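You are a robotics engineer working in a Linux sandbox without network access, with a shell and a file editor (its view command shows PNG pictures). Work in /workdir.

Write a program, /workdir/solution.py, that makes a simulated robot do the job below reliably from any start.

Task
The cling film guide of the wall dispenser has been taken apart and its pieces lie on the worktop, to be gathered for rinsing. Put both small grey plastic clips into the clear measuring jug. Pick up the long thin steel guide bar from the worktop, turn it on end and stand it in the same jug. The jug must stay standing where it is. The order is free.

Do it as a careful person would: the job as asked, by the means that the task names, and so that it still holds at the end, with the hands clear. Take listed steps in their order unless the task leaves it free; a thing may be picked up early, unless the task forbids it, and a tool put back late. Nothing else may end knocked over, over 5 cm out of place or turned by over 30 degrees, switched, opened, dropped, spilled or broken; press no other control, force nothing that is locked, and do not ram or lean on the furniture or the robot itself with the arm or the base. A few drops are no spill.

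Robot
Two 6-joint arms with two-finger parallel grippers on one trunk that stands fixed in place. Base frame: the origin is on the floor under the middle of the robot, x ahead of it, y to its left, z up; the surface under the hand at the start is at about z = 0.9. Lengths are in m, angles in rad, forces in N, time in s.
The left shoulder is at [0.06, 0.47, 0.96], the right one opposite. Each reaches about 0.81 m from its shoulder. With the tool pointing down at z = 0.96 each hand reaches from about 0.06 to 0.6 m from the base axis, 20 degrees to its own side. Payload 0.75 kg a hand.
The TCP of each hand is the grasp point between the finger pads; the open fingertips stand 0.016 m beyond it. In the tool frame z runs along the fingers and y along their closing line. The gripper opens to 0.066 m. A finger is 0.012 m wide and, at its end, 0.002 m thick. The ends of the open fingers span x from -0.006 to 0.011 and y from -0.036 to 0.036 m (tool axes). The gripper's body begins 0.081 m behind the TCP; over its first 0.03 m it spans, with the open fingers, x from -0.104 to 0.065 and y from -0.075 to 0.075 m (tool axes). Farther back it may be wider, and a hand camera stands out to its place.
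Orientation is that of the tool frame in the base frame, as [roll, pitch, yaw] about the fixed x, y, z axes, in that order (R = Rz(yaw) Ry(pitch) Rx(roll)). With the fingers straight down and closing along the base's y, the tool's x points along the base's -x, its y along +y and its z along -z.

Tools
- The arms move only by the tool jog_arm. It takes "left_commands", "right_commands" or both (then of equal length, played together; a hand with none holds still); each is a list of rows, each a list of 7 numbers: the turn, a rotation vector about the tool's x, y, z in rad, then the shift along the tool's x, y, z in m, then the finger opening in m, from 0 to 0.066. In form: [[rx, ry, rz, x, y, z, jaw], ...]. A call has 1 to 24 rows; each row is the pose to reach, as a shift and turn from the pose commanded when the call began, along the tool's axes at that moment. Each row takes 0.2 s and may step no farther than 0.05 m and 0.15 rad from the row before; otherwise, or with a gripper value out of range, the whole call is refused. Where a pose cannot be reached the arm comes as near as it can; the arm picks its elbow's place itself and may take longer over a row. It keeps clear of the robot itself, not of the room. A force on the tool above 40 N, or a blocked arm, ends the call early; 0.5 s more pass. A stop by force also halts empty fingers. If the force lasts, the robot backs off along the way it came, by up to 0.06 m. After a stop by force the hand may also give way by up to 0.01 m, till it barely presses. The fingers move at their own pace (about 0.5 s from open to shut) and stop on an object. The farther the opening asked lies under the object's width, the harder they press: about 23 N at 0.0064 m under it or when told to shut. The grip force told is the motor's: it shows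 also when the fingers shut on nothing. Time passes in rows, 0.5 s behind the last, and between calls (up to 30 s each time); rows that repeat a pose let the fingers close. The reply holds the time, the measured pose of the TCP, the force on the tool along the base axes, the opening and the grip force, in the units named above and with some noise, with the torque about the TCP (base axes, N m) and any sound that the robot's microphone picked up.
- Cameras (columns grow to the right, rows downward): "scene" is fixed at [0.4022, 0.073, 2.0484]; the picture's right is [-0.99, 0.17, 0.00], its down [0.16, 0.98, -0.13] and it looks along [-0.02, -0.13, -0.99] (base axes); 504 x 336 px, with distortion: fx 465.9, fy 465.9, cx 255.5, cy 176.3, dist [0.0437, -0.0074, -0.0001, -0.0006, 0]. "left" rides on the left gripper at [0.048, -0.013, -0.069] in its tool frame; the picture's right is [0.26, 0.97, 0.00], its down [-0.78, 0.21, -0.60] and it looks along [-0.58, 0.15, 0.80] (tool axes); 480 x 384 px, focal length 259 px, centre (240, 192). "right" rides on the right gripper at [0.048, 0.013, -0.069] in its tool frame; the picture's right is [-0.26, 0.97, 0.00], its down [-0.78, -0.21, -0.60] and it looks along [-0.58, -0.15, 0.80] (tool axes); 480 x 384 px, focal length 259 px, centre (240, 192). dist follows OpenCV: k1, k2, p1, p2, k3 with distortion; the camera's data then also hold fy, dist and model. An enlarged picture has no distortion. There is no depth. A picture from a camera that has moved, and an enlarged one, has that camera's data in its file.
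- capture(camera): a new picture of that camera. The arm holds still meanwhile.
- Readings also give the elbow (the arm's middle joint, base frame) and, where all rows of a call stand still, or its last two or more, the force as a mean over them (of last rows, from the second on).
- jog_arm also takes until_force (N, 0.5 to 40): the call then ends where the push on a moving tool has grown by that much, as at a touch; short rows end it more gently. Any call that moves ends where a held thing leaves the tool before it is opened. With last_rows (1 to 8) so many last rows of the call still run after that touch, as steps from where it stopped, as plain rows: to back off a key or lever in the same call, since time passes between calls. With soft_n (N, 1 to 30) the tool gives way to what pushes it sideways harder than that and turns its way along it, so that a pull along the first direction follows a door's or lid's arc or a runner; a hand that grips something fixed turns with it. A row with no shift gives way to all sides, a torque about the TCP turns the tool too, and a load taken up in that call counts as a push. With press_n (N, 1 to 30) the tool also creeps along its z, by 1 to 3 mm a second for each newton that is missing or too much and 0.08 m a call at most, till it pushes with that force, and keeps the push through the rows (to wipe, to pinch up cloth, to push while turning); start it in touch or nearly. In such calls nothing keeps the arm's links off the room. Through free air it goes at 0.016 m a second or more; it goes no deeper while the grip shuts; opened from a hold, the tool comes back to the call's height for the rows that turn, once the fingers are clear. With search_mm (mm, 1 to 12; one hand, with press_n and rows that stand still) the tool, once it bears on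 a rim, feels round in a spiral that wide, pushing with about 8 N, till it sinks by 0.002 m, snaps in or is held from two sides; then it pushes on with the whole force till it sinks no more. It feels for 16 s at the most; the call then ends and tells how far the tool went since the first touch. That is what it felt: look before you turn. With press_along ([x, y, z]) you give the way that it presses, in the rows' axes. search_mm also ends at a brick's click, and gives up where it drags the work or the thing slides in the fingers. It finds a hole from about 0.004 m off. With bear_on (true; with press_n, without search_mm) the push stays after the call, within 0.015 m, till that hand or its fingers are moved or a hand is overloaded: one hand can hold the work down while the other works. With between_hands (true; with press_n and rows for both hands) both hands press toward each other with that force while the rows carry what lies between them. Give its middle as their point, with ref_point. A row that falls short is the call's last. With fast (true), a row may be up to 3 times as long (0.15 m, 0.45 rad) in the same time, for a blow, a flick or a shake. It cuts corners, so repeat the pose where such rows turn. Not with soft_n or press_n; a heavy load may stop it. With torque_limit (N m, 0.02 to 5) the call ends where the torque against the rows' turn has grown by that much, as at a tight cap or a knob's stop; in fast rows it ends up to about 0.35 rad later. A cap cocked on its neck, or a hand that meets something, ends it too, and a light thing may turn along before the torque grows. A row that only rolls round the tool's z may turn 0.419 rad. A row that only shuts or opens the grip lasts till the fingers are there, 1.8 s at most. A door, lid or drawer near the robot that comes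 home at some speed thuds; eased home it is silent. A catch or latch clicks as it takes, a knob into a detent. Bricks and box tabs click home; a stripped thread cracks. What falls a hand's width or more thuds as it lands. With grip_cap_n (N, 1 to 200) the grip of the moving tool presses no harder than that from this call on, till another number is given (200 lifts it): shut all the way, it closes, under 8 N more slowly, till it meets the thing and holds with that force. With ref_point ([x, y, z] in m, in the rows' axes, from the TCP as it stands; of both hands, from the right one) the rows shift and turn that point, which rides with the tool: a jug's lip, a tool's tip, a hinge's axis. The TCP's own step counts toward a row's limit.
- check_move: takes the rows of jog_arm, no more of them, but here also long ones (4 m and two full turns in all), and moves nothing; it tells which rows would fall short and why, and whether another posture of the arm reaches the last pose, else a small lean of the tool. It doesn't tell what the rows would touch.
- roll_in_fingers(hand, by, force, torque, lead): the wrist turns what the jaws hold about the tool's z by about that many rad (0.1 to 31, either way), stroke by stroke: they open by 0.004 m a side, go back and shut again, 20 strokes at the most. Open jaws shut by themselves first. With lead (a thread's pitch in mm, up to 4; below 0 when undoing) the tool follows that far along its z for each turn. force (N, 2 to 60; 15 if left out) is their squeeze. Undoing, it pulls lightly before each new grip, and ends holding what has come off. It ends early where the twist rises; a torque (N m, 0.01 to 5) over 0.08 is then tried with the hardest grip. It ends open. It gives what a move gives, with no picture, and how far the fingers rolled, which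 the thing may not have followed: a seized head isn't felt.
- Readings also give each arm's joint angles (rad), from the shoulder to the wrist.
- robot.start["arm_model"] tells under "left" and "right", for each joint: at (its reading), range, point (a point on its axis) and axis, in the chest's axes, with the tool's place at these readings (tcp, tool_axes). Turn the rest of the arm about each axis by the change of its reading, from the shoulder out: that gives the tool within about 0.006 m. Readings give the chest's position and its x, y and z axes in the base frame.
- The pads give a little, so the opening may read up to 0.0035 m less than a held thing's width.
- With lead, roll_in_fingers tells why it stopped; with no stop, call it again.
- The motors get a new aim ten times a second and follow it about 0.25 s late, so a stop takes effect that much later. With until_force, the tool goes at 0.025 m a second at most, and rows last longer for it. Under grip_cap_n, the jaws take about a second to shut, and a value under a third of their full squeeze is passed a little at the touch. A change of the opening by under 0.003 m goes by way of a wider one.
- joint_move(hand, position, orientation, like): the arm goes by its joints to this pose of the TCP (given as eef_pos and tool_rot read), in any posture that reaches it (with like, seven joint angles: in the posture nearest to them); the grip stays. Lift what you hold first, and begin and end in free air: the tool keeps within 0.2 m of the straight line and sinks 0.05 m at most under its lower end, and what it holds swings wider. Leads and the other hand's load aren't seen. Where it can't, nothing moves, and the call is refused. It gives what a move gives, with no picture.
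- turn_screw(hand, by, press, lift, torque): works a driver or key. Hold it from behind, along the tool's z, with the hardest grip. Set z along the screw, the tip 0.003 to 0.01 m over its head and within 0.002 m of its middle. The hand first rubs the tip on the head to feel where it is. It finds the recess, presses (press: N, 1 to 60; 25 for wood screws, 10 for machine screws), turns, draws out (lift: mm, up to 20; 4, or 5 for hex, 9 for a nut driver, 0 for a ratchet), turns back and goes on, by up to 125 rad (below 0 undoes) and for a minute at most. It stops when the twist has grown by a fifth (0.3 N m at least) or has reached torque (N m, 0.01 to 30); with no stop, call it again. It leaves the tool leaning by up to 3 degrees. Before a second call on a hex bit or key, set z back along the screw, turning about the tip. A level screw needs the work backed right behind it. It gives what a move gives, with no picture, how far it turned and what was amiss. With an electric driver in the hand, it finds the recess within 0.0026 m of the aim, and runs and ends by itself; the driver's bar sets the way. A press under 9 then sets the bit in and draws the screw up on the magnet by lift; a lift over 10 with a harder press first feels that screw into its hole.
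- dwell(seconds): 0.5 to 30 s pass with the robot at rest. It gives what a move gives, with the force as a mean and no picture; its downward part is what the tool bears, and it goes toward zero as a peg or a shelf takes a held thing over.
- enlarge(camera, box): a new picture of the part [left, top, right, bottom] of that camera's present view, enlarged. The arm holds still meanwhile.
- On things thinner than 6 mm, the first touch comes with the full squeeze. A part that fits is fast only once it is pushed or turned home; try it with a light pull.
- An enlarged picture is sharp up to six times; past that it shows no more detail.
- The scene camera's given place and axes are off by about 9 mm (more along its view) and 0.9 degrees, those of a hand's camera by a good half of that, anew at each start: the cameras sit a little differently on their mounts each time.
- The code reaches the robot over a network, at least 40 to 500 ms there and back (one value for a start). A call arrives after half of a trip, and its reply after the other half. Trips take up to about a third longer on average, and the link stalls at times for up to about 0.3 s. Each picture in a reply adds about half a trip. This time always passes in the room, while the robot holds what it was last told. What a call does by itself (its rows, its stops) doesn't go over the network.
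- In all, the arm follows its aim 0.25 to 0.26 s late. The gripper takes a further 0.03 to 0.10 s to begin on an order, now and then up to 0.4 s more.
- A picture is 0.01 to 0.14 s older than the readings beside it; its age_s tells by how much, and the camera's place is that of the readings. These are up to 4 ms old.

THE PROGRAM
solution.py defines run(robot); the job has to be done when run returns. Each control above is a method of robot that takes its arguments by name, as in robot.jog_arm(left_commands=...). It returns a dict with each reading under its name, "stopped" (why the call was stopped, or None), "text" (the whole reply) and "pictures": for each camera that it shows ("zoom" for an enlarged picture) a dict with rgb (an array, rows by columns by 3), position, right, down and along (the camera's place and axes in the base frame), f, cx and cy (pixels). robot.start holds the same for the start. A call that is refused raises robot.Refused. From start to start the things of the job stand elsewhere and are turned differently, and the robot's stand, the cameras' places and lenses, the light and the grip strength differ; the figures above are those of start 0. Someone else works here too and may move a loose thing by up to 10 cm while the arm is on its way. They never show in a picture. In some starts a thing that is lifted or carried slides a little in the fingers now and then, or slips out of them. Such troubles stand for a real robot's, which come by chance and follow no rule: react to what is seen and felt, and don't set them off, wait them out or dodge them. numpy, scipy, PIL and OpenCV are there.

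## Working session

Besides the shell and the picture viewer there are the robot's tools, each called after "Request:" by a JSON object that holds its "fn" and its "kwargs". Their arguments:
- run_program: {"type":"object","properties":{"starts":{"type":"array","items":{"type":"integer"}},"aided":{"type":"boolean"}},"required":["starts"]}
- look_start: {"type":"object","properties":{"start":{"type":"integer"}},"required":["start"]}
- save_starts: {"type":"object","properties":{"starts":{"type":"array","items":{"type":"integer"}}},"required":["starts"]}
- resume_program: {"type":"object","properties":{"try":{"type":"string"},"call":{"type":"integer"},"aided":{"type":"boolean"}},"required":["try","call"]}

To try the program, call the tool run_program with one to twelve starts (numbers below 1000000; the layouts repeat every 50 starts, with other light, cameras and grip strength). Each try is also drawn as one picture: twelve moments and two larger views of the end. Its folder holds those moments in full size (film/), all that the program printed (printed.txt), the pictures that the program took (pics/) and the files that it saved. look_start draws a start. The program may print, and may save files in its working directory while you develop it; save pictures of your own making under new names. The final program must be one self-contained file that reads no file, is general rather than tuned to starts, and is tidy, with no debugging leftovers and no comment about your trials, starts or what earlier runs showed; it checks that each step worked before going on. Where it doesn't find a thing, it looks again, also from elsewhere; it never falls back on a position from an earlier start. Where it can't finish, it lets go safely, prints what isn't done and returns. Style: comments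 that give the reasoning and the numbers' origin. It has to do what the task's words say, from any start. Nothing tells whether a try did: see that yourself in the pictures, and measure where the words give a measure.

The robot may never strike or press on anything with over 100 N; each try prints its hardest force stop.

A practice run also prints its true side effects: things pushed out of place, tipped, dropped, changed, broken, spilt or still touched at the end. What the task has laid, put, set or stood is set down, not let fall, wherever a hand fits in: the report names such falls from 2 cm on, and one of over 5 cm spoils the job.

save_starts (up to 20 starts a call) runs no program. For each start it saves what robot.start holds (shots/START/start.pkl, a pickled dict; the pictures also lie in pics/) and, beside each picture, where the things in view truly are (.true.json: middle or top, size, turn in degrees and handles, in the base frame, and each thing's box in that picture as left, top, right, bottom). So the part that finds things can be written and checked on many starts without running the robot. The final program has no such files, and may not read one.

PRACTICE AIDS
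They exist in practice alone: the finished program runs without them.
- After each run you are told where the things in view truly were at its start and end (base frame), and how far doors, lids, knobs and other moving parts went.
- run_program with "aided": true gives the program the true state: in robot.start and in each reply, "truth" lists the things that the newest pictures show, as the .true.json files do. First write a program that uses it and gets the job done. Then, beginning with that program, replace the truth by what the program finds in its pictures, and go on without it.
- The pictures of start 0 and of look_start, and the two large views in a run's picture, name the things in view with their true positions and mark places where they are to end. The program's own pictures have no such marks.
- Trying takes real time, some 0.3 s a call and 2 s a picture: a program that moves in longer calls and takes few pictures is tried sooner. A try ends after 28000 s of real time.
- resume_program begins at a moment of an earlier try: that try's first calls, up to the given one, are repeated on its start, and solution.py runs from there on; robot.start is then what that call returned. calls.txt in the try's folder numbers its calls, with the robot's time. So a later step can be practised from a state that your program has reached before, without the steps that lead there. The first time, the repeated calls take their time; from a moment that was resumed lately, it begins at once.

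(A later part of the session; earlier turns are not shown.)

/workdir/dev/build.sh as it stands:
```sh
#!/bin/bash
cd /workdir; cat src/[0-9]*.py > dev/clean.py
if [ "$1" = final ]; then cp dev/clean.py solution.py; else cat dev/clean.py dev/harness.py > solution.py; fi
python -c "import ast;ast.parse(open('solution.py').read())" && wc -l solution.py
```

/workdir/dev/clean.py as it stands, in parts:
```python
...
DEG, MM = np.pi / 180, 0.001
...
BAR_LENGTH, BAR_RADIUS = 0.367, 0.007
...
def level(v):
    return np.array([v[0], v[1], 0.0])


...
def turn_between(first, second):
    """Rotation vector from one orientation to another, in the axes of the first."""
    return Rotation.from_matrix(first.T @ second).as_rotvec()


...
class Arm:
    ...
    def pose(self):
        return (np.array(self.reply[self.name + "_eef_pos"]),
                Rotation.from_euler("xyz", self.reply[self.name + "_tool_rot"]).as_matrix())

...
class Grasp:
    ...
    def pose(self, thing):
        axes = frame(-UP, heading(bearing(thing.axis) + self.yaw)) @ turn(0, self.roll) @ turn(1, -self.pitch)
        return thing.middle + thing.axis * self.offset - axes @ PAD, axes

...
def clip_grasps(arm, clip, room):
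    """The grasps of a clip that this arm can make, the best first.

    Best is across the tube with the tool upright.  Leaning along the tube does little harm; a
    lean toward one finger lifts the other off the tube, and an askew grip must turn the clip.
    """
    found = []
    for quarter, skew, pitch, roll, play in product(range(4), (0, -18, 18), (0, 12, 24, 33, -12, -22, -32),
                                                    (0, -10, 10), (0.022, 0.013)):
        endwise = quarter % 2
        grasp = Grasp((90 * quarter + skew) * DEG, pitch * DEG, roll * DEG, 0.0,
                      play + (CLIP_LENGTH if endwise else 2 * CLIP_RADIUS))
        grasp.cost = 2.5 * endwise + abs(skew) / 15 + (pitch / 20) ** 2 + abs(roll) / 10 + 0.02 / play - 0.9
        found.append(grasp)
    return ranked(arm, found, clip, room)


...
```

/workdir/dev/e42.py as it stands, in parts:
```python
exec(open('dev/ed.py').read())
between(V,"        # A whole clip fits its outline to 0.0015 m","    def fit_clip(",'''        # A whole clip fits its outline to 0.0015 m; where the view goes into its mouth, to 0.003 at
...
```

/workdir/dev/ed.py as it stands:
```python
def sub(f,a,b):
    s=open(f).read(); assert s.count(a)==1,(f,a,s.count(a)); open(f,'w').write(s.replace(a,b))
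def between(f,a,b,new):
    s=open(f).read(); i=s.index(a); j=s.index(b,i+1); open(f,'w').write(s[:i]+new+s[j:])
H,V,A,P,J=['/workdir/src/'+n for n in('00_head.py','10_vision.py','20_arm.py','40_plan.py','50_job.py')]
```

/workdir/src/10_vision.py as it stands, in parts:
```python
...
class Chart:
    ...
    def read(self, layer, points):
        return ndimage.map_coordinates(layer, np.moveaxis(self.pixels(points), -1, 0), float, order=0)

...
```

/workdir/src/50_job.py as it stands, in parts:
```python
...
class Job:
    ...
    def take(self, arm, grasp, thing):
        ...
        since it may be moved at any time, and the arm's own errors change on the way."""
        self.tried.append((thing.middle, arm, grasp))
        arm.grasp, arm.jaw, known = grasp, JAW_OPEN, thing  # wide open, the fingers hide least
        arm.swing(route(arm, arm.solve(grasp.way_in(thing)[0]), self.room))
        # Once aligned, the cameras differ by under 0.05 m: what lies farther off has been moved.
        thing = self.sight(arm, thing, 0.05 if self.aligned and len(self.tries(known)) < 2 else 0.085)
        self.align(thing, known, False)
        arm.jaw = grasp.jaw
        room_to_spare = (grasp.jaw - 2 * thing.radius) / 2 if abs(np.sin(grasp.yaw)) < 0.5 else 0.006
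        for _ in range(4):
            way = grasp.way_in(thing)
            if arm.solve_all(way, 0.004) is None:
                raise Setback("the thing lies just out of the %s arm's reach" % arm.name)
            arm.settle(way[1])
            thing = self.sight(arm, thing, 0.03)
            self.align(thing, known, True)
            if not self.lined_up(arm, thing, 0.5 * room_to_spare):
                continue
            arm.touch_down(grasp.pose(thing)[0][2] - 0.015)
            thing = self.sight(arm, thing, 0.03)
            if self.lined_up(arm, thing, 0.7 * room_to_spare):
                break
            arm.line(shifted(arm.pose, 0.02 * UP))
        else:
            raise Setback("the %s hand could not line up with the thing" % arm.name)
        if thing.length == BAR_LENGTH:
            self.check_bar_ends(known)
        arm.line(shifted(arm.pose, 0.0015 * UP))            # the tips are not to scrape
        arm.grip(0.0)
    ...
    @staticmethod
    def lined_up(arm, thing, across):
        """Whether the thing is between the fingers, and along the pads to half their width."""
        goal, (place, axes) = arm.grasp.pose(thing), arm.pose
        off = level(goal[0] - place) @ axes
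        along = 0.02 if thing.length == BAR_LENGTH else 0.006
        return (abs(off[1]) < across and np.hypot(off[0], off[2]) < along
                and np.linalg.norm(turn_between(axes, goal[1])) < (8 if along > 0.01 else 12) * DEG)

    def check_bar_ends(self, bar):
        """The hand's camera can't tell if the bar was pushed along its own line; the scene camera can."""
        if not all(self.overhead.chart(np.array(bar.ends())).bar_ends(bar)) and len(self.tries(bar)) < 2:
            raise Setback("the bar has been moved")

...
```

View /workdir/dev/m.png

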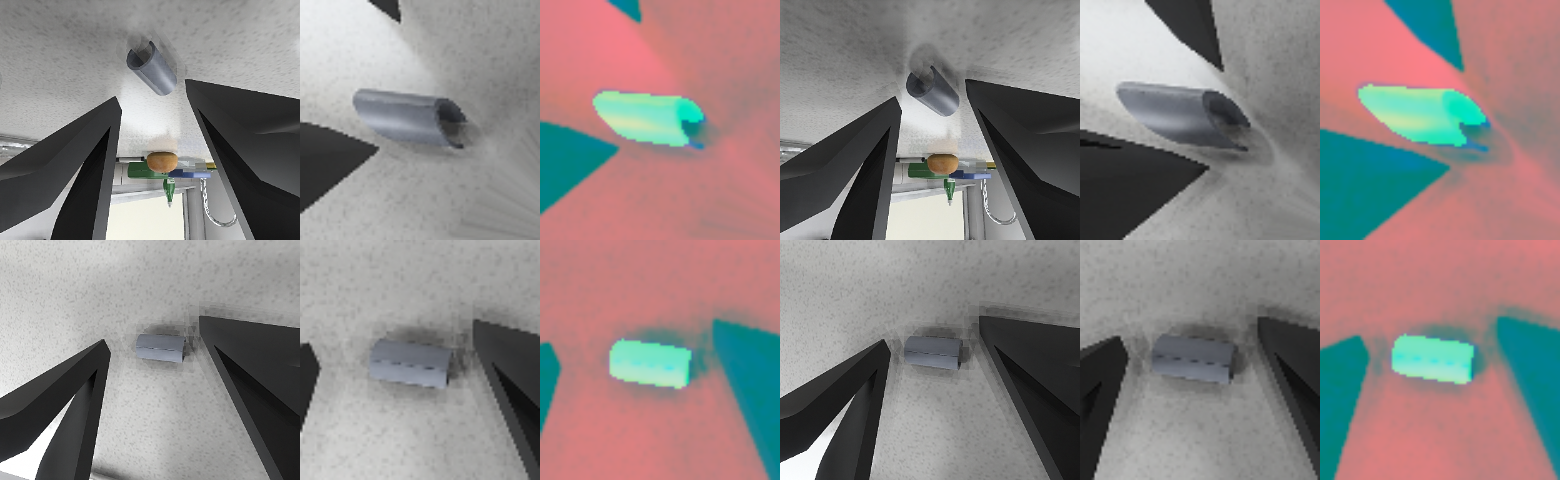

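```bash
cd /workdir && cat > dev/e43.py <<'EOF'
exec(open('dev/ed.py').read())
sub(J,'''        room_to_spare = (grasp.jaw - 2 * thing.radius) / 2 if abs(np.sin(grasp.yaw)) < 0.5 else 0.006
''','')
sub(J,"self.lined_up(arm, thing, 0.5 * room_to_spare)","self.lined_up(arm, thing, 0.5)")
sub(J,"self.lined_up(arm, thing, 0.7 * room_to_spare)","self.lined_up(arm, thing, 0.7)")
between(J,"    def lined_up(","    def check_bar_ends(",'''    def lined_up(arm, thing, part):
        """Whether the thing is between the pads, using at most this part of the room that it has."""
        goal, (place, axes) = arm.grasp.pose(thing), arm.pose
        off = level(goal[0] - place) @ axes
        wide, long = 2 * thing.radius, min(thing.length, 0.07)
        if abs(np.sin(arm.grasp.yaw)) > 0.5:
            wide, long = long, wide
        askew = (8 if thing.length == BAR_LENGTH else 12) * DEG
        return (abs(off[1]) < part * (arm.jaw - wide) / 2 and np.hypot(off[0], off[2]) < part * long / 2
                and np.linalg.norm(turn_between(axes, goal[1])) < askew)

''')
sub(P,'''    lean toward one finger lifts the other off the tube, and an askew grip must turn the clip.
''','''    lean toward one finger lifts the other off the tube, and an askew grip must turn the clip.
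    Both count double in a grip on its ends, where the fingers hold only its thin wall.
''')
sub(P,'''        grasp.cost = 2.5 * endwise + abs(skew) / 15 + (pitch / 20) ** 2 + abs(roll) / 10 + 0.02 / play - 0.9
''','''        grasp.cost = (2.5 * endwise + (abs(skew) / 15 + abs(roll) / 10) * (1 + endwise)
                      + (pitch / 20) ** 2 + 0.02 / play - 0.9)
''')
EOF
python dev/e43.py && dev/build.sh; grep -h "TAKE clip" runs/01[5-9]*/notes.txt runs/02*/notes.txt | awk '{print ($0 ~ /0.052|0.043/) ? "endwise":"across"}' | sort | uniq -c; grep -l "left the tool\|lost what" runs/01[5-9]*/notes.txt runs/02*/notes.txt | while read f; do echo $f; grep -B12 "lost what" $f | grep "TAKE\|width\|STOP" | cut -c1-120; done
```

```text
1652 solution.py
    169 across
     15 endwise
runs/016_start24/notes.txt
 81 TAKE clip right [255, 83] [180.  12.  10.] 0.0 0.038 cost 1.4
 95   width 0.0148
 98   STOP stopped in row 14 (right hand): the held thing left the tool; the commanded pose is now the measured one
runs/017_start37/notes.txt
 67   width 0.0154
 92 TAKE bar left [367, -60] [  0.  25. -15.] 0.03 0.038 cost 3.0
109   width 0.0128
runs/017_start38/notes.txt
 26 TAKE clip right [281, -166] [180.   0.   0.] 0.0 0.038 cost 0.0
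 39   width 0.0153
runs/021_start189/notes.txt
149 TAKE clip right [575, -55] [288. -32.  10.] 0.0 0.052 cost 7.5
165   width 0.0315
169   STOP stopped in row 14 (right hand): the held thing left the tool; the commanded pose is now the measured one
```

```bash
cd /workdir && wc -l src/*.py && cat src/00_head.py && cat src/40_plan.py
```

```text
  162 src/00_head.py
  428 src/10_vision.py
  208 src/20_arm.py
  304 src/40_plan.py
  462 src/50_job.py
 1564 total
"""Gather the two film clips and the guide bar in the measuring jug.

The scene camera finds the things; the hand's own camera guides the last centimetres of each
grasp; the worktop and the jug's floor are found by touch.  The clips go first, because the
standing bar would be in the hand's way.  The scene is looked at afresh before every step, so a
thing that was moved, missed or lost on the way is simply fetched from where it then lies.

Lengths are in m, angles in rad, places in the base frame.
"""
from functools import lru_cache
from itertools import islice, product

import cv2
import numpy as np
from scipy import ndimage
from scipy.optimize import least_squares
from scipy.spatial.transform import Rotation

UP = np.array([0.0, 0.0, 1.0])
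DEG, MM = np.pi / 180, 0.001
TOP = 0.9                                   # the worktop's height, from the task

# Sizes of the things, measured on the things themselves.
CLIP_LENGTH, CLIP_RADIUS = 0.030, 0.0082    # a tube, slit along its underside
BAR_LENGTH, BAR_RADIUS = 0.367, 0.007
JUG_HEIGHT, JUG_FLOOR = 0.145, 0.004        # of the rim and of the floor, over the worktop
JUG_FOOT, JUG_RIM = 0.044, 0.060            # outer radii
JUG_RING = 0.0402                           # radius of the dark line round its floor
HANDLE = np.array([[0.060, 0, 0.125], [0.092, 0, 0.125], [0.092, 0, 0.045]])    # middle lines,
SPOUT = np.array([[0.060, 0, 0.130], [0.073, 0, 0.145]])                        # from the foot
CLUTTER = TOP + 0.07                        # the top of the bowls, boxes and fruit round about
RIM = TOP + JUG_HEIGHT
LYING = TOP + 0.007                         # height of the axis of a clip or bar that lies flat

# The hand, in its tool frame, from the robot's description.
JAW_OPEN = 0.066
TIP = np.array([0.001, 0.0, 0.016])         # the middle between the fingers' ends
PAD = np.array([0.001, 0.0, 0.008])         # where a lying thing's axis is, the tips being down

AREA = (0.14, -0.56), (0.90, 0.56)          # corners of what the arms can reach, and a little more


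class Setback(Exception):
    """A step did not work; the job goes on with a fresh look at the scene."""


# ---------------------------------------------------------------- geometry

def unit(v):
    v = np.asarray(v, float)
    return v / np.linalg.norm(v)


def level(v):
    return np.array([v[0], v[1], 0.0])


def heading(angle):
    return np.array([np.cos(angle), np.sin(angle), 0.0])


def bearing(v):
    return float(np.arctan2(v[1], v[0]))


def turn(axis, angle):
    """Rotation about the x, y or z axis (0, 1, 2)."""
    i, j = (axis + 1) % 3, (axis + 2) % 3
    m = np.eye(3)
    m[i, i] = m[j, j] = np.cos(angle)
    m[j, i] = np.sin(angle)
    m[i, j] = -m[j, i]
    return m


def frame(z, x):
    """Axes as columns: z as given, x as near to the given one as it can be."""
    z = unit(z)
    x = unit(x - (x @ z) * z)
    return np.column_stack([x, np.cross(z, x), z])


def turn_between(first, second):
    """Rotation vector from one orientation to another, in the axes of the first."""
    return Rotation.from_matrix(first.T @ second).as_rotvec()


def pose_between(first, second, part):
    rest = Rotation.from_rotvec(part * turn_between(first[1], second[1])).as_matrix()
    return first[0] + part * (second[0] - first[0]), first[1] @ rest


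def shifted(pose, by):
    return pose[0] + by, pose[1]


def placed(points, pose):
    return pose[0] + points @ pose[1].T


def off_segment(points, a, b):
    """Distance of each point from the segment a-b."""
    d = np.subtract(b, a)
    t = np.clip((points - a) @ d / (d @ d), 0, 1)
    return np.linalg.norm(points - a - t[..., None] * d, axis=-1)


class Rod:
    """A clip or the bar: its middle, the direction of its axis, its length and radius."""

    def __init__(self, middle, axis, length, radius):
        self.middle, self.axis = np.array(middle, float), unit(axis)
        self.length, self.radius = length, radius

    def ends(self):
        return self.middle - self.axis * self.length / 2, self.middle + self.axis * self.length / 2

    def points(self):
        return np.linspace(*self.ends(), max(3, int(self.length / 0.015)))

    def gap(self, points):
        return off_segment(points, *self.ends()) - self.radius

    def in_tool(self, pose):
        return Rod((self.middle - pose[0]) @ pose[1], self.axis @ pose[1], self.length, self.radius)

    def carried(self, pose):
        return Rod(pose[0] + pose[1] @ self.middle, pose[1] @ self.axis, self.length, self.radius)


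def clip_at(middle, yaw):
    return Rod(middle, heading(yaw), CLIP_LENGTH, CLIP_RADIUS)


def bar_at(middle, yaw):
    return Rod(middle, heading(yaw), BAR_LENGTH, BAR_RADIUS)


def bar_in(jug, azimuth, lean=32 * DEG, aside=0.0):
    """The bar leaning in the jug; with its foot at one wall it meets the rim at 32 degrees."""
    side = heading(azimuth)
    axis = side * np.sin(lean) + UP * np.cos(lean)
    foot = jug.foot + JUG_FLOOR * UP + (BAR_RADIUS - JUG_RING) * side + aside * np.cross(UP, side)
    return Rod(foot + axis * BAR_LENGTH / 2, axis, BAR_LENGTH, BAR_RADIUS)


class Jug:
    """The jug: the foot of its axis, and the directions in which its handle may point."""

    def __init__(self, foot, handles):
        self.foot, self.handles = np.array([foot[0], foot[1], TOP]), np.array(handles)

    def gap(self, points):
        """Distance of each point from the wall, the handle and the spout opposite it."""
        rel = points - self.foot
        out, around = np.hypot(rel[:, 0], rel[:, 1]), np.arctan2(rel[:, 1], rel[:, 0])
        gaps = [off_segment(np.column_stack([out, rel[:, 2]]), (JUG_FOOT, 0.0), (JUG_RIM, JUG_HEIGHT))]
        facing = np.cos(around[:, None] - self.handles)
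        for cosine, line, half_width in ((facing.max(axis=1), HANDLE, 0.01), (-facing.min(axis=1), SPOUT, 0.0)):
            local = np.column_stack([out * cosine, out * np.sqrt(1 - cosine ** 2), rel[:, 2]])
            gaps += [off_segment(local, a, b) - half_width for a, b in zip(line, line[1:])]
        return np.min(gaps, axis=0)

# ---------------------------------------------------------------- planning

def cost_of(option):
    return option[0]


class Room:
    """What the hands must keep off."""

    def __init__(self):
        self.jug = None
        self.standing = None                # the bar, once it leans in the jug
        self.lying = []                     # clips and bar on the worktop
        self.front = np.inf                 # the least x at which the worktop is known to be
        self.eye = None                     # the scene camera's place
        self.clutter = None                 # distance of points from everything else on it

    def gap(self, points):
        """Least distance of the points from the tall things."""
        gap = 1.0 if self.jug is None else self.jug.gap(points).min()
        if self.standing is not None:       # it may have rolled along the rim
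            gap = min(gap, self.standing.gap(points).min() - 0.01)
        if self.clutter is not None:
            gap = min(gap, self.clutter(points).min())
        return gap


def clearances(arm, q, room):
    """How far the hand, the forearm and the load are, at joint angles q, from the tall things,
    from the low ones (the foil roll is 0.04 m thick), from the robot itself, and from the
    dispenser's open lid, which hangs over the back of the worktop."""
    pose, elbow = arm.forward(q)
    wrist = pose[0] - pose[1][:, 2] * arm.hand
    points = np.vstack([placed(hand_points(max(arm.jaw, 0.02)), pose), np.linspace(elbow, wrist, 8) - 0.035 * UP])
    own = 1.0
    if arm.load is not None:
        load = arm.load.carried(pose).points()
        points = np.vstack([points, load])
        own = min(off_segment(load, elbow, wrist).min() - 0.03,
                  off_segment(load, arm.shoulder, elbow).min() - 0.04, load[:, 0].min() - 0.08)
    lid = np.maximum(0.72 - points[:, 0], 1.24 - points[:, 2]).min()
    return room.gap(points), points[:, 2].min() - TOP - 0.04, own, lid


def shortfall(arm, stations, room, wanted):
    """By how much a joint path misses the wanted clearance.

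    Its ends may have less; away from them it has to gain a fifth of the way that it has gone.
    """
    path = np.vstack([np.linspace(a, b, 2 + int(np.abs(b - a).max() / 0.04))
                      for a, b in zip([arm.joints] + stations, stations)])
    gaps = np.array([clearances(arm, q, room) for q in path])
    places = np.array([arm.forward(q)[0][0] for q in path])
    near_ends = [gaps[end] - 0.003 + np.linalg.norm(places - places[end], axis=1)[:, None] / 5 for end in (0, -1)]
    return (np.minimum(wanted, np.minimum(*near_ends)) - gaps).max()


def route(arm, goal, room):
    """Joint stations to the goal: straight if that is clear, else with the arm raised or drawn back.

    Clear is 0.045 m: 0.02 for the error of a thing's place, the rest for the arm's sag, its
    own errors and its cutting of corners.
    """
    start, options, tried = arm.joints, [[goal]], []
    for lift, fold in product((0.15, 0.3, 0.5, 0.8), (0.0, 0.3, -0.25)):
        up = np.array([0, -lift, fold * lift * 2, 0, 0, 0])
        options += [[start + part * (goal - start) + up, goal] for part in (0.5, 0.2, 0.8)]
        options.append([start + up, goal + up, goal])
    for far in (0.04, 0.08, 0.12):
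        back = arm.solve(shifted(arm.pose, -far * arm.pose[1][:, 2]))
        options += [] if back is None else [[back, goal]]
    for stations in options:
        if all(arm.solve(arm.forward(q)[0], 0.008) is not None for q in stations[:-1]):
            tried.append((shortfall(arm, stations, room, 0.045), stations))
            if tried[-1][0] <= 0:
                return stations
    _, stations = min(tried, key=cost_of)
    if shortfall(arm, stations, room, 0.012) > 0.004:
        raise Setback("no clear way for the %s arm" % arm.name)
    return stations


class Grasp:
    """A way to take a lying thing from above, given relative to the thing.

    yaw: of the tool's x against the thing's axis; pitch: lean of the tool toward its x;
    roll: lean toward one finger; offset: of the grip from the thing's middle, along its axis.
    """

    def __init__(self, yaw, pitch, roll, offset, jaw):
        self.yaw, self.pitch, self.roll, self.offset, self.jaw = yaw, pitch, roll, offset, jaw
        self.cost = 0.0

    def pose(self, thing):
        axes = frame(-UP, heading(bearing(thing.axis) + self.yaw)) @ turn(0, self.roll) @ turn(1, -self.pitch)
        return thing.middle + thing.axis * self.offset - axes @ PAD, axes

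    def way_in(self, thing):
        """Poses from which the hand looks at the thing, from afar and from close by, and the grip."""
        grip = self.pose(thing)
        return [shifted(grip, -0.08 * grip[1][:, 2] + 0.02 * UP), shifted(grip, 0.03 * UP), grip]


def tight_spots(arm, grasp, thing, room, others):
    """What the tight spots of a grasp cost; infinite if it is out of reach or strikes something."""
    poses = grasp.way_in(thing)
    chain = arm.solve_all(poses)
    if chain is None:
        return np.inf
    hand = hand_points(grasp.jaw)
    gap = min(room.gap(placed(hand, pose)) for pose in poses[1:])
    gap = min(gap, room.gap(placed(hand_points(JAW_OPEN), poses[0])))
    body = placed(hand[hand[:, 2] < -0.03], poses[-1])
    if gap < 0.004 or body[:, 2].min() < TOP + 0.016:
        return np.inf
    fingers = placed(hand[hand[:, 2] > -0.03], poses[-1])
    beside = min([other.gap(fingers).min() for other in others], default=1.0)
    return 150 * max(0, 0.03 - gap) + 500 * max(0, 0.007 - beside) + 3 * (beside < 0.001) + 0.1 * abs(chain[0][5])


def ranked(arm, grasps, thing, room):
    """Those of the grasps that the arm can make, the best first."""
    others = [other for other in room.lying if other is not thing]
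    for grasp in grasps:
        grasp.cost += tight_spots(arm, grasp, thing, room, others)
    return sorted((grasp for grasp in grasps if grasp.cost < np.inf), key=lambda grasp: grasp.cost)


def clip_grasps(arm, clip, room):
    """The grasps of a clip that this arm can make, the best first.

    Best is across the tube with the tool upright.  Leaning along the tube does little harm; a
    lean toward one finger lifts the other off the tube, and an askew grip must turn the clip.
    Both count double in a grip on its ends, where the fingers hold only its thin wall.
    """
    found = []
    for quarter, skew, pitch, roll, play in product(range(4), (0, -18, 18), (0, 12, 24, 33, -12, -22, -32),
                                                    (0, -10, 10), (0.022, 0.013)):
        endwise = quarter % 2
        grasp = Grasp((90 * quarter + skew) * DEG, pitch * DEG, roll * DEG, 0.0,
                      play + (CLIP_LENGTH if endwise else 2 * CLIP_RADIUS))
        grasp.cost = (2.5 * endwise + (abs(skew) / 15 + abs(roll) / 10) * (1 + endwise)
                      + (pitch / 20) ** 2 + 0.02 / play - 0.9)
        found.append(grasp)
    return ranked(arm, found, clip, room)


def clip_release(arm, room):
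    """The cost and the poses over and in the jug's mouth for letting a clip go, or None.

    The hand is wider than the jug, so only the fingers fit in: as deep as leaves 0.017 m all
    round, which covers the errors of the jug's place and of the hand's.  The farther the jug,
    the more the tool must lean, and the less deep it gets.
    """
    jug, hand, best = room.jug, hand_points(0.03), None
    outward = bearing(jug.foot - arm.shoulder)
    for side, lean, spin, past in product((0, -20, 20), range(10, 86, 5), (0, 140, -140), (0.01, -0.002, -0.014)):
        way = heading(outward + side * DEG)
        axes = frame(way * np.sin(lean * DEG) - UP * np.cos(lean * DEG), -way) @ turn(2, spin * DEG)
        at_rim = (jug.foot + way * past + UP * JUG_HEIGHT - axes @ PAD, axes)
        for height in np.arange(0.05, -0.07, -0.005):
            pose, over = shifted(at_rim, height * UP), shifted(at_rim, max(height + 0.015, 0.04) * UP)
            if arm.solve_all([over, pose]) is None:
                continue
            if room.gap(placed(hand, pose)) < 0.017:
                break
            cost = 30 * height + 400 * max(0, height - 0.015) + abs(side) / 200 + abs(spin) / 500 + 10 * abs(past)
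            if best is None or cost < best[0]:
                higher = shifted(over, 0.02 * UP)
                best = cost, over if arm.solve(higher) is None else higher, pose
    return best


def bar_way(jug, held, azimuth, spin, slant):
    """Poses that stand the held bar in the jug: over it, in its mouth, low in it, on its floor.

    `held` is the bar in the tool frame, its axis from foot to top.  The bar ends leaning toward
    `azimuth`, with the hand turned round it by `spin` from its lower side.  Left alone it comes
    to rest at 32 degrees, its foot at the far wall.  It is brought to 18, with the foot 0.016 m
    past the middle, which keeps 0.018 m from both the wall and the rim.  Higher up it leans by
    `slant` more, which shortens the reach to a far jug.
    """
    side, in_tool, poses = heading(azimuth), frame(held.axis, np.array([0.0, 0.0, -1.0])), []
    for out, height, more in ((0.0, JUG_HEIGHT + 0.055, slant), (0.0, JUG_HEIGHT - 0.03, slant),
                              (-0.016, 0.045, 0.0), (-0.016, JUG_FLOOR + 0.003, 0.0)):
        lean = 18 * DEG + more
        axes = frame(side * np.sin(lean) + UP * np.cos(lean), side) @ turn(2, spin) @ in_tool.T
        poses.append((jug.foot + side * out + UP * height - axes @ held.ends()[0], axes))
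    return poses


def backed_off(arm, pose):
    """The hand drawn back from a bar that it let go, as far as the arm's folding allows.

    Tipping to its rest, the bar sinks 0.045 m in between the fingers, and 0.07 if it stood
    8 degrees steeper than reckoned; 0.13 m leaves room to swing away even then.
    """
    poses = [shifted(pose, -far * pose[1][:, 2] + 0.01 * UP) for far in (0.13, 0.115, 0.1, 0.085)]
    return next((back for back in poses if arm.solve(back) is not None), poses[-1])


def hiding(held, pose, room):
    """How far the hand reaches into the scene camera's view of the bar's last 0.04 m."""
    foot = held.carried(pose).ends()[0]
    hand = cast(placed(hand_points(0.02), pose), room.eye, foot[2])
    return max(0.0, 0.04 - np.linalg.norm(hand - foot, axis=1).min())


def showing_pose(arm, over, room, chart, failed):
    """A pose level with `over` and near it, in which the scene camera sees the bar's foot before
    0.05 m of bare worktop; not near those in `failed`.  The arm errs much the same in both."""
    bare, options = chart.bare(room.jug), []
    for shift in np.vstack([np.zeros(3)] + [circle(out, 0.0) for out in (0.02, 0.04, 0.06, 0.09, 0.12)]):
        pose = shifted(over, shift)
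        q = arm.solve(pose)
        if q is not None and min(clearances(arm, q, room)) > 0.025:
            lacking = np.maximum(0, [0.05, 0.03, 0.015] - chart.read(bare, arm.load.carried(pose).points()[:9:4]))
            again = sum(np.linalg.norm(pose[0] - other[0]) < 0.05 for other in failed)
            options.append((np.linalg.norm(shift) + lacking @ [4, 2, 1] + 6 * hiding(arm.load, pose, room) + again, pose))
    return min(options, key=cost_of, default=(0, over))[1]


def bar_stand(arm, held, room, near):
    """The cost and the stance (azimuth, spin, slant) of the best way to stand the bar, or None."""
    hand, best = hand_points(0.045), None
    inward = bearing(arm.shoulder - room.jug.foot)
    for slant, side, spin in product((0, 6, 12), (0, -20, 20, -40, 40, -60, 60), (0, -15, 15, -30, 30)):
        cost = slant / 2 + abs(side) / 60 + abs(spin) / 20
        if best is not None and cost > best[0]:
            continue
        stance = inward + side * DEG, spin * DEG, slant * DEG
        poses = bar_way(room.jug, held, *stance)
        poses.append(backed_off(arm, poses[-1]))
        chain = arm.solve_all(poses)
        if chain is None:
            continue
        points = np.vstack([placed(hand, pose) for pose in poses[2:]])
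        gap = min(room.gap(points), points[:, 2].min() - TOP - 0.02)
        cramped = 0.13 - np.linalg.norm(poses[-1][0] - poses[-2][0])
        cost += (150 * max(0, 0.025 - gap) + 40 * cramped + 40 * hiding(held, poses[0], room)
                 + 0.3 * np.abs(chain[0] - near)[3:].sum() + 4 * max(0, 0.55 - min(q[4] for q in chain)))
        if gap > 0.008 and (best is None or cost < best[0]):
            best = cost, stance
    return best


def upright(held):
    """The held bar with its axis from foot to top; the top is on the hand camera's side."""
    return Rod(held.middle, held.axis * np.sign(held.axis[0]), held.length, held.radius)


def bar_grasps(arm, bar, room):
    """The grasps of the bar that this arm can make, the best first.

    The tool leans toward the bar's future top: the bar's lean in the jug then leaves the hand
    about level, clear of jug and worktop.  The grip is a little above the middle, so that the
    bar hangs foot down and the fingers stay well over the rim.
    """
    found = []
    for end, pitch, roll, offset in product((1, -1), (25, 32, 15), (0, -8, 8, -15, 15), (0.03, 0.05, 0.075)):
        grasp = Grasp(0.0 if end > 0 else np.pi, pitch * DEG, roll * DEG, end * offset, 0.038)
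        grasp.cost = abs(pitch - 25) / 15 + (roll / 10) ** 2 + (offset - 0.03) * 50
        found.append(grasp)
    return ranked(arm, found, bar, room)


def free_places(thing, room, front, near):
    """The ways to lay a thing on free worktop, as Rods, those nearest to a point first.

    They leave room for fingers, and keep 0.015 m behind `front`, where the edge may be: it runs
    along y to within 2 degrees.
    """
    places = product(front + np.arange(0.03, 0.22, 0.02), np.arange(-0.3, 0.31, 0.02), [LYING])
    for place, yaw in product(sorted(places, key=lambda place: np.linalg.norm(place - near)),
                              np.arange(0, 360, 22.5) * DEG):
        laid = Rod(place, heading(yaw), thing.length, thing.radius)
        points = laid.points()
        if points[:, 0].min() > front + 0.015 and room.gap(points) > 0.05 and all(
                other is thing or other.gap(points).min() > 0.028 for other in room.lying):
            yield laid


def reachable(arm, grasp, thing, room, places):
    """Those of the places where this grasp can lay the thing down with room to spare."""
    others = [other for other in room.lying if other is not thing]
    return (laid for laid in places if tight_spots(arm, grasp, laid, room, others) < 1)


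def relay(arm, grasps, thing, room, toward, onward):
    """The cost, grasp and place for laying a thing down as far toward a point as the arm gets.

    `onward` tells what it costs to go on from a place.  The thing keeps its lie in the fingers,
    so a far place needs a tool that leans from the start: the best grasp of each kind is tried.
    """
    places = list(free_places(thing, room, min(room.front, thing.middle[0]), toward)) if grasps else []
    kinds, best = {}, (np.inf, None, None)
    for grasp in grasps:
        kinds.setdefault((round(grasp.yaw / (90 * DEG)), grasp.pitch), grasp)
    for grasp in kinds.values():
        if grasp.cost < best[0]:
            for laid in islice(reachable(arm, grasp, thing, room, places), 0, 24, 3):
                best = min(best, (grasp.cost + onward(laid), grasp, laid), key=cost_of)
    return best
```

```bash
cd /workdir && cat src/20_arm.py; cat dev/build.sh; cat dev/ed.py; cat dev/n2.sh
```

```text
# ---------------------------------------------------------------- the arms

# The tool's axes with all wrist joints at zero, in the forearm's axes (x along the forearm).
FLANGE = np.array([[0.0, 0.0, 1.0], [0.0, 1.0, 0.0], [-1.0, 0.0, 0.0]])
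MOVING = [0, 1, 3, 4, 5, 6]                 # the third of the seven listed joints is fixed


@lru_cache(maxsize=None)
def hand_points(jaw):
    """Points on the fingers, the gripper's body and its camera, in the tool frame.

    The fingers are wedges that widen from their ends to 0.06 m by 0.035 m; the body is a cross
    of the rail (along y) and a bracket (along x), as wide as the robot's description says.
    """
    points = []
    for z in np.linspace(TIP[2], -0.075, 8):
        part = min(1.0, (TIP[2] - z) / 0.07)
        points += [(TIP[0] + sx * (0.007 + 0.023 * part), sy * (jaw / 2 + 0.002 + 0.033 * part), z)
                   for sx in (-1, 0, 1) for sy in (-1, 1)]
    for z in (-0.081, -0.115):
        points += product((-0.035, 0.0, 0.035), np.linspace(-0.075, 0.075, 9), [z])
        points += product(np.linspace(-0.104, 0.065, 10), (-0.03, 0.0, 0.03), [z])
    points += product((0.035, 0.063), (-0.026, 0.0, 0.026), (-0.057, -0.081))
    points += product((-0.04, 0.04), (-0.04, 0.04), (-0.14, -0.17, -0.2, -0.23))
    return np.array(points)


class Arm:
    """One arm: its kinematics, its newest readings and its moves."""

    def __init__(self, robot, name):
        self.robot, self.name, self.reply, self.jaw = robot, name, robot.start, JAW_OPEN
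        self.load = None                    # what the hand holds, as a Rod in the tool frame
        self.grasp = None                   # and how it was taken
        self.mounts = []                    # measurements of how far its camera sits off its place
        model, chest = robot.start["arm_model"][name], np.array(robot.start["chest position"])
        point, at = np.array(model["point"]) + chest, model["at"]
        upper, fore = point[3] - point[1], point[5] - point[3]
        self.shoulder, self.range = point[1], np.array(model["range"])[MOVING]
        self.upper, self.fore = np.linalg.norm(upper), np.linalg.norm(fore)
        self.hand = np.linalg.norm(model["tcp"] + chest - point[5])
        self.mirror = np.sign(model["axis"][0][2])      # one arm is the other's mirror image
        self.upper_rise = np.arctan2(upper[2], upper[0]) + at[1]        # at zero readings
        self.fore_rise = np.arctan2(fore[2], fore[0]) + at[1] + at[3]
        # It waits straight ahead of its shoulder, fingers down, out of the scene camera's way.
        self.home = self.solve((self.shoulder + [0.24, 0.0, 0.2], frame(-UP, -heading(0))))
        self.measure_mount(View(robot.start["pictures"][name]))

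    @property
    def joints(self):
        return np.array(self.reply[self.name + "_joint angles"])[MOVING]

    @property
    def pose(self):
        return (np.array(self.reply[self.name + "_eef_pos"]),
                Rotation.from_euler("xyz", self.reply[self.name + "_tool_rot"]).as_matrix())

    @property
    def width(self):
        return self.reply[self.name + "_gripper_width"]

    @property
    def at_home(self):
        return np.abs(self.joints - self.home).max() < 0.1

    def forward(self, q):
        """The tool's pose at joint angles q, and the elbow's place."""
        swing = turn(2, self.mirror * q[0])
        elbow = self.shoulder + (swing @ turn(1, q[1] - self.upper_rise))[:, 0] * self.upper
        fore = swing @ turn(1, q[1] + q[2] - self.fore_rise)
        axes = fore @ turn(0, self.mirror * q[3]) @ turn(1, q[4]) @ turn(0, self.mirror * q[5]) @ FLANGE
        return (elbow + fore[:, 0] * self.fore + axes[:, 2] * self.hand, axes), elbow

    def solve(self, pose, spare=0.02):
        """Joint angles for a pose, or None.

        Only the posture of the start is used (elbow up, wrist bent one way by 0.25 rad or more),
        so that no path crosses a singular pose.  `spare` of the reach, and a like part of each
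        joint's range, is kept for corrections.
        """
        wrist = pose[0] - pose[1][:, 2] * self.hand - self.shoulder
        far, a, b = np.linalg.norm(wrist), self.upper, self.fore
        if not 0.2 < far < a + b - spare:
            return None
        swing, rise = bearing(wrist), np.arcsin(wrist[2] / far)
        upper = rise + np.arccos((a * a + far * far - b * b) / (2 * a * far))
        fore = rise - np.arccos((b * b + far * far - a * a) / (2 * b * far))
        m = (turn(2, swing) @ turn(1, -fore)).T @ pose[1] @ FLANGE.T
        q = np.array([self.mirror * swing, self.upper_rise - upper,
                      self.fore_rise - self.upper_rise + upper - fore,
                      self.mirror * np.arctan2(m[1, 0], -m[2, 0]), np.arccos(np.clip(m[0, 0], -1, 1)),
                      self.mirror * np.arctan2(m[0, 1], m[0, 2])])
        margin = 5 * spare
        inside = np.all(q > self.range[:, 0] + margin) and np.all(q < self.range[:, 1] - margin)
        return q if inside and q[4] > 0.15 + margin else None

    def solve_all(self, poses, spare=0.02):
        """Joint angles for a chain of poses, or None if one fails or a joint would wrap round."""
        chain = []
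        for pose in poses:
            q = self.solve(pose, spare)
            if q is None or (chain and np.abs(q - chain[-1]).max() > 1.5):
                return None
            chain.append(q)
        return chain

    def measure_mount(self, view):
        """Note the shift of the camera that puts the fingers' near corners where they show.

        The camera sits some millimetres off its given place, too much for so small a clip.
        """
        corners = np.array([[0.007, side * (self.width / 2 + 0.001), TIP[2]] for side in (-1, 1)])
        pointing = corners + [[0.0016, 0.0011, 0], [0.0016, -0.0011, 0]]    # halving each corner
        expected = view.pixels(placed(corners, self.pose))
        tips = [view.fingertip(pixel, ahead - pixel, 55)
                for pixel, ahead in zip(expected, view.pixels(placed(pointing, self.pose)))]
        if all(tip is not None for tip in tips):
            fit = least_squares(lambda shift: (view.pixels(placed(corners - shift, self.pose)) - tips).ravel(),
                                np.zeros(3))
            if np.linalg.norm(fit.fun) < 1.8 and np.linalg.norm(fit.x) < 0.025:
                self.mounts.append(fit.x)

    def chart(self, low, high):
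        """What the hand's camera sees of the worktop between two corners."""
        view = View(self.robot.capture(camera=self.name)["pictures"][self.name])
        if self.load is None and self.pose[0][2] > CLUTTER:     # lower down, shadows blunt the tips
            self.measure_mount(view)
        if self.mounts:
            view.eye += self.pose[1] @ np.median(self.mounts, axis=0)
        return Chart([view], low, high)

    def jog(self, rows, **options):
        rows = [[float(v) for v in row] for row in rows]
        self.reply = self.robot.jog_arm(**{self.name + "_commands": rows}, **options)
        return self.reply["stopped"]

    def follow(self, path, pace=1.0, **options):
        """Run along path(0..1), a pose; returns why the move was stopped, or None.

        At pace 1 a row takes 0.035 m or 0.12 rad at most, which leaves room under the limits of
        0.05 m and 0.15 rad; the move starts and ends more slowly, so that nothing is flung.
        """
        parts = np.linspace(0, 1, 121)      # 120 divides evenly among a route's legs
        poses = [path(t) for t in parts]
        steps = [max(np.linalg.norm(b[0] - a[0]) / 0.035,
                     np.linalg.norm(turn_between(a[1], b[1])) / 0.12, 1e-6) / pace
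                 for a, b in zip(poses, poses[1:])]
        run = np.concatenate([[0], np.cumsum(steps)])
        count = int(np.ceil(run[-1]))
        share = np.ones(count) if count < 3 else np.array([0.4] + [1] * count + [0.4])
        marks = np.concatenate([[0], np.cumsum(share)]) * run[-1] / share.sum()
        poses = [path(t) for t in np.interp(marks, run, parts)]
        for first in range(0, len(poses) - 1, 24):
            p, axes = poses[first]
            stop = self.jog([[*turn_between(axes, b), *((a - p) @ axes), self.jaw]
                             for a, b in poses[first + 1:first + 25]], **options)
            if stop:
                return stop
        return None

    def check(self, stop):
        if self.load is not None and (self.width < 0.005 or "left the" in (stop or "")):
            self.load = None
            raise Setback("the %s hand lost what it held" % self.name)
        if stop:
            raise Setback("the %s arm was stopped: %s" % (self.name, stop))

    def line(self, goal, pace=1.0):
        start = self.pose
        self.check(self.follow(lambda t: pose_between(start, goal, t), pace))

    def settle(self, goal, within=0.002, pace=1.0):
        """Go straight to a pose and work off what the soft joints leave, up to 0.01 m."""
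        self.line(goal, pace)
        for _ in range(3):
            if np.linalg.norm(goal[0] - self.pose[0]) < within:
                break
            self.line(pose_between(self.pose, goal, 0.8))

    def swing(self, stations, pace=1.0):
        """Go by the joints through a list of joint angles."""
        stations = np.array([self.joints] + list(stations))
        marks = np.linspace(0, 1, len(stations))
        self.check(self.follow(
            lambda t: self.forward([np.interp(t, marks, column) for column in stations.T])[0], pace))

    def touch_down(self, lowest):
        """Sink with a push of 3 N until the hand bears on something; False if it got to `lowest`.

        A plain stop on force would mistake the joints' friction for a touch; pressing discounts
        it.  Eight rows sink about 0.011 m, of which the first may all go into that friction.
        """
        for call in range(12):
            height = self.pose[0][2]
            if height < lowest:
                return False
            down = [float(v) for v in -UP @ self.pose[1]]
            self.check(self.jog([[0, 0, 0, 0, 0, 0, self.jaw]] * 8, press_n=3.0, press_along=down))
            if call and height - self.pose[0][2] < 0.001:
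                return True
        return False

    def grip(self, jaw):
        """Open or shut the fingers; three rows give them the 0.5 s that they need."""
        self.jaw = jaw
        self.jog([[0, 0, 0, 0, 0, 0, jaw]] * 3)

#!/bin/bash
cd /workdir; cat src/[0-9]*.py > dev/clean.py
if [ "$1" = final ]; then cp dev/clean.py solution.py; else cat dev/clean.py dev/harness.py > solution.py; fi
python -c "import ast;ast.parse(open('solution.py').read())" && wc -l solution.py
def sub(f,a,b):
    s=open(f).read(); assert s.count(a)==1,(f,a,s.count(a)); open(f,'w').write(s.replace(a,b))
def between(f,a,b,new):
    s=open(f).read(); i=s.index(a); j=s.index(b,i+1); open(f,'w').write(s[:i]+new+s[j:])
H,V,A,P,J=['/workdir/src/'+n for n in('00_head.py','10_vision.py','20_arm.py','40_plan.py','50_job.py')]
#!/bin/bash
for d in runs/$1_start*; do echo "== $d $(grep SURVEY $d/notes.txt | tail -1 | cut -c12-40) $(grep -o 'shift \[[^]]*\] in .' $d/notes.txt | tail -1) takes $(grep -c TAKE $d/notes.txt)"; cut -c1-130 $d/notes.txt | grep "AT FLOOR\|foot seen off None\|STOP\|MOVED\|LAY\|SEARCH\|reach\|Trace\|lost"; done
```

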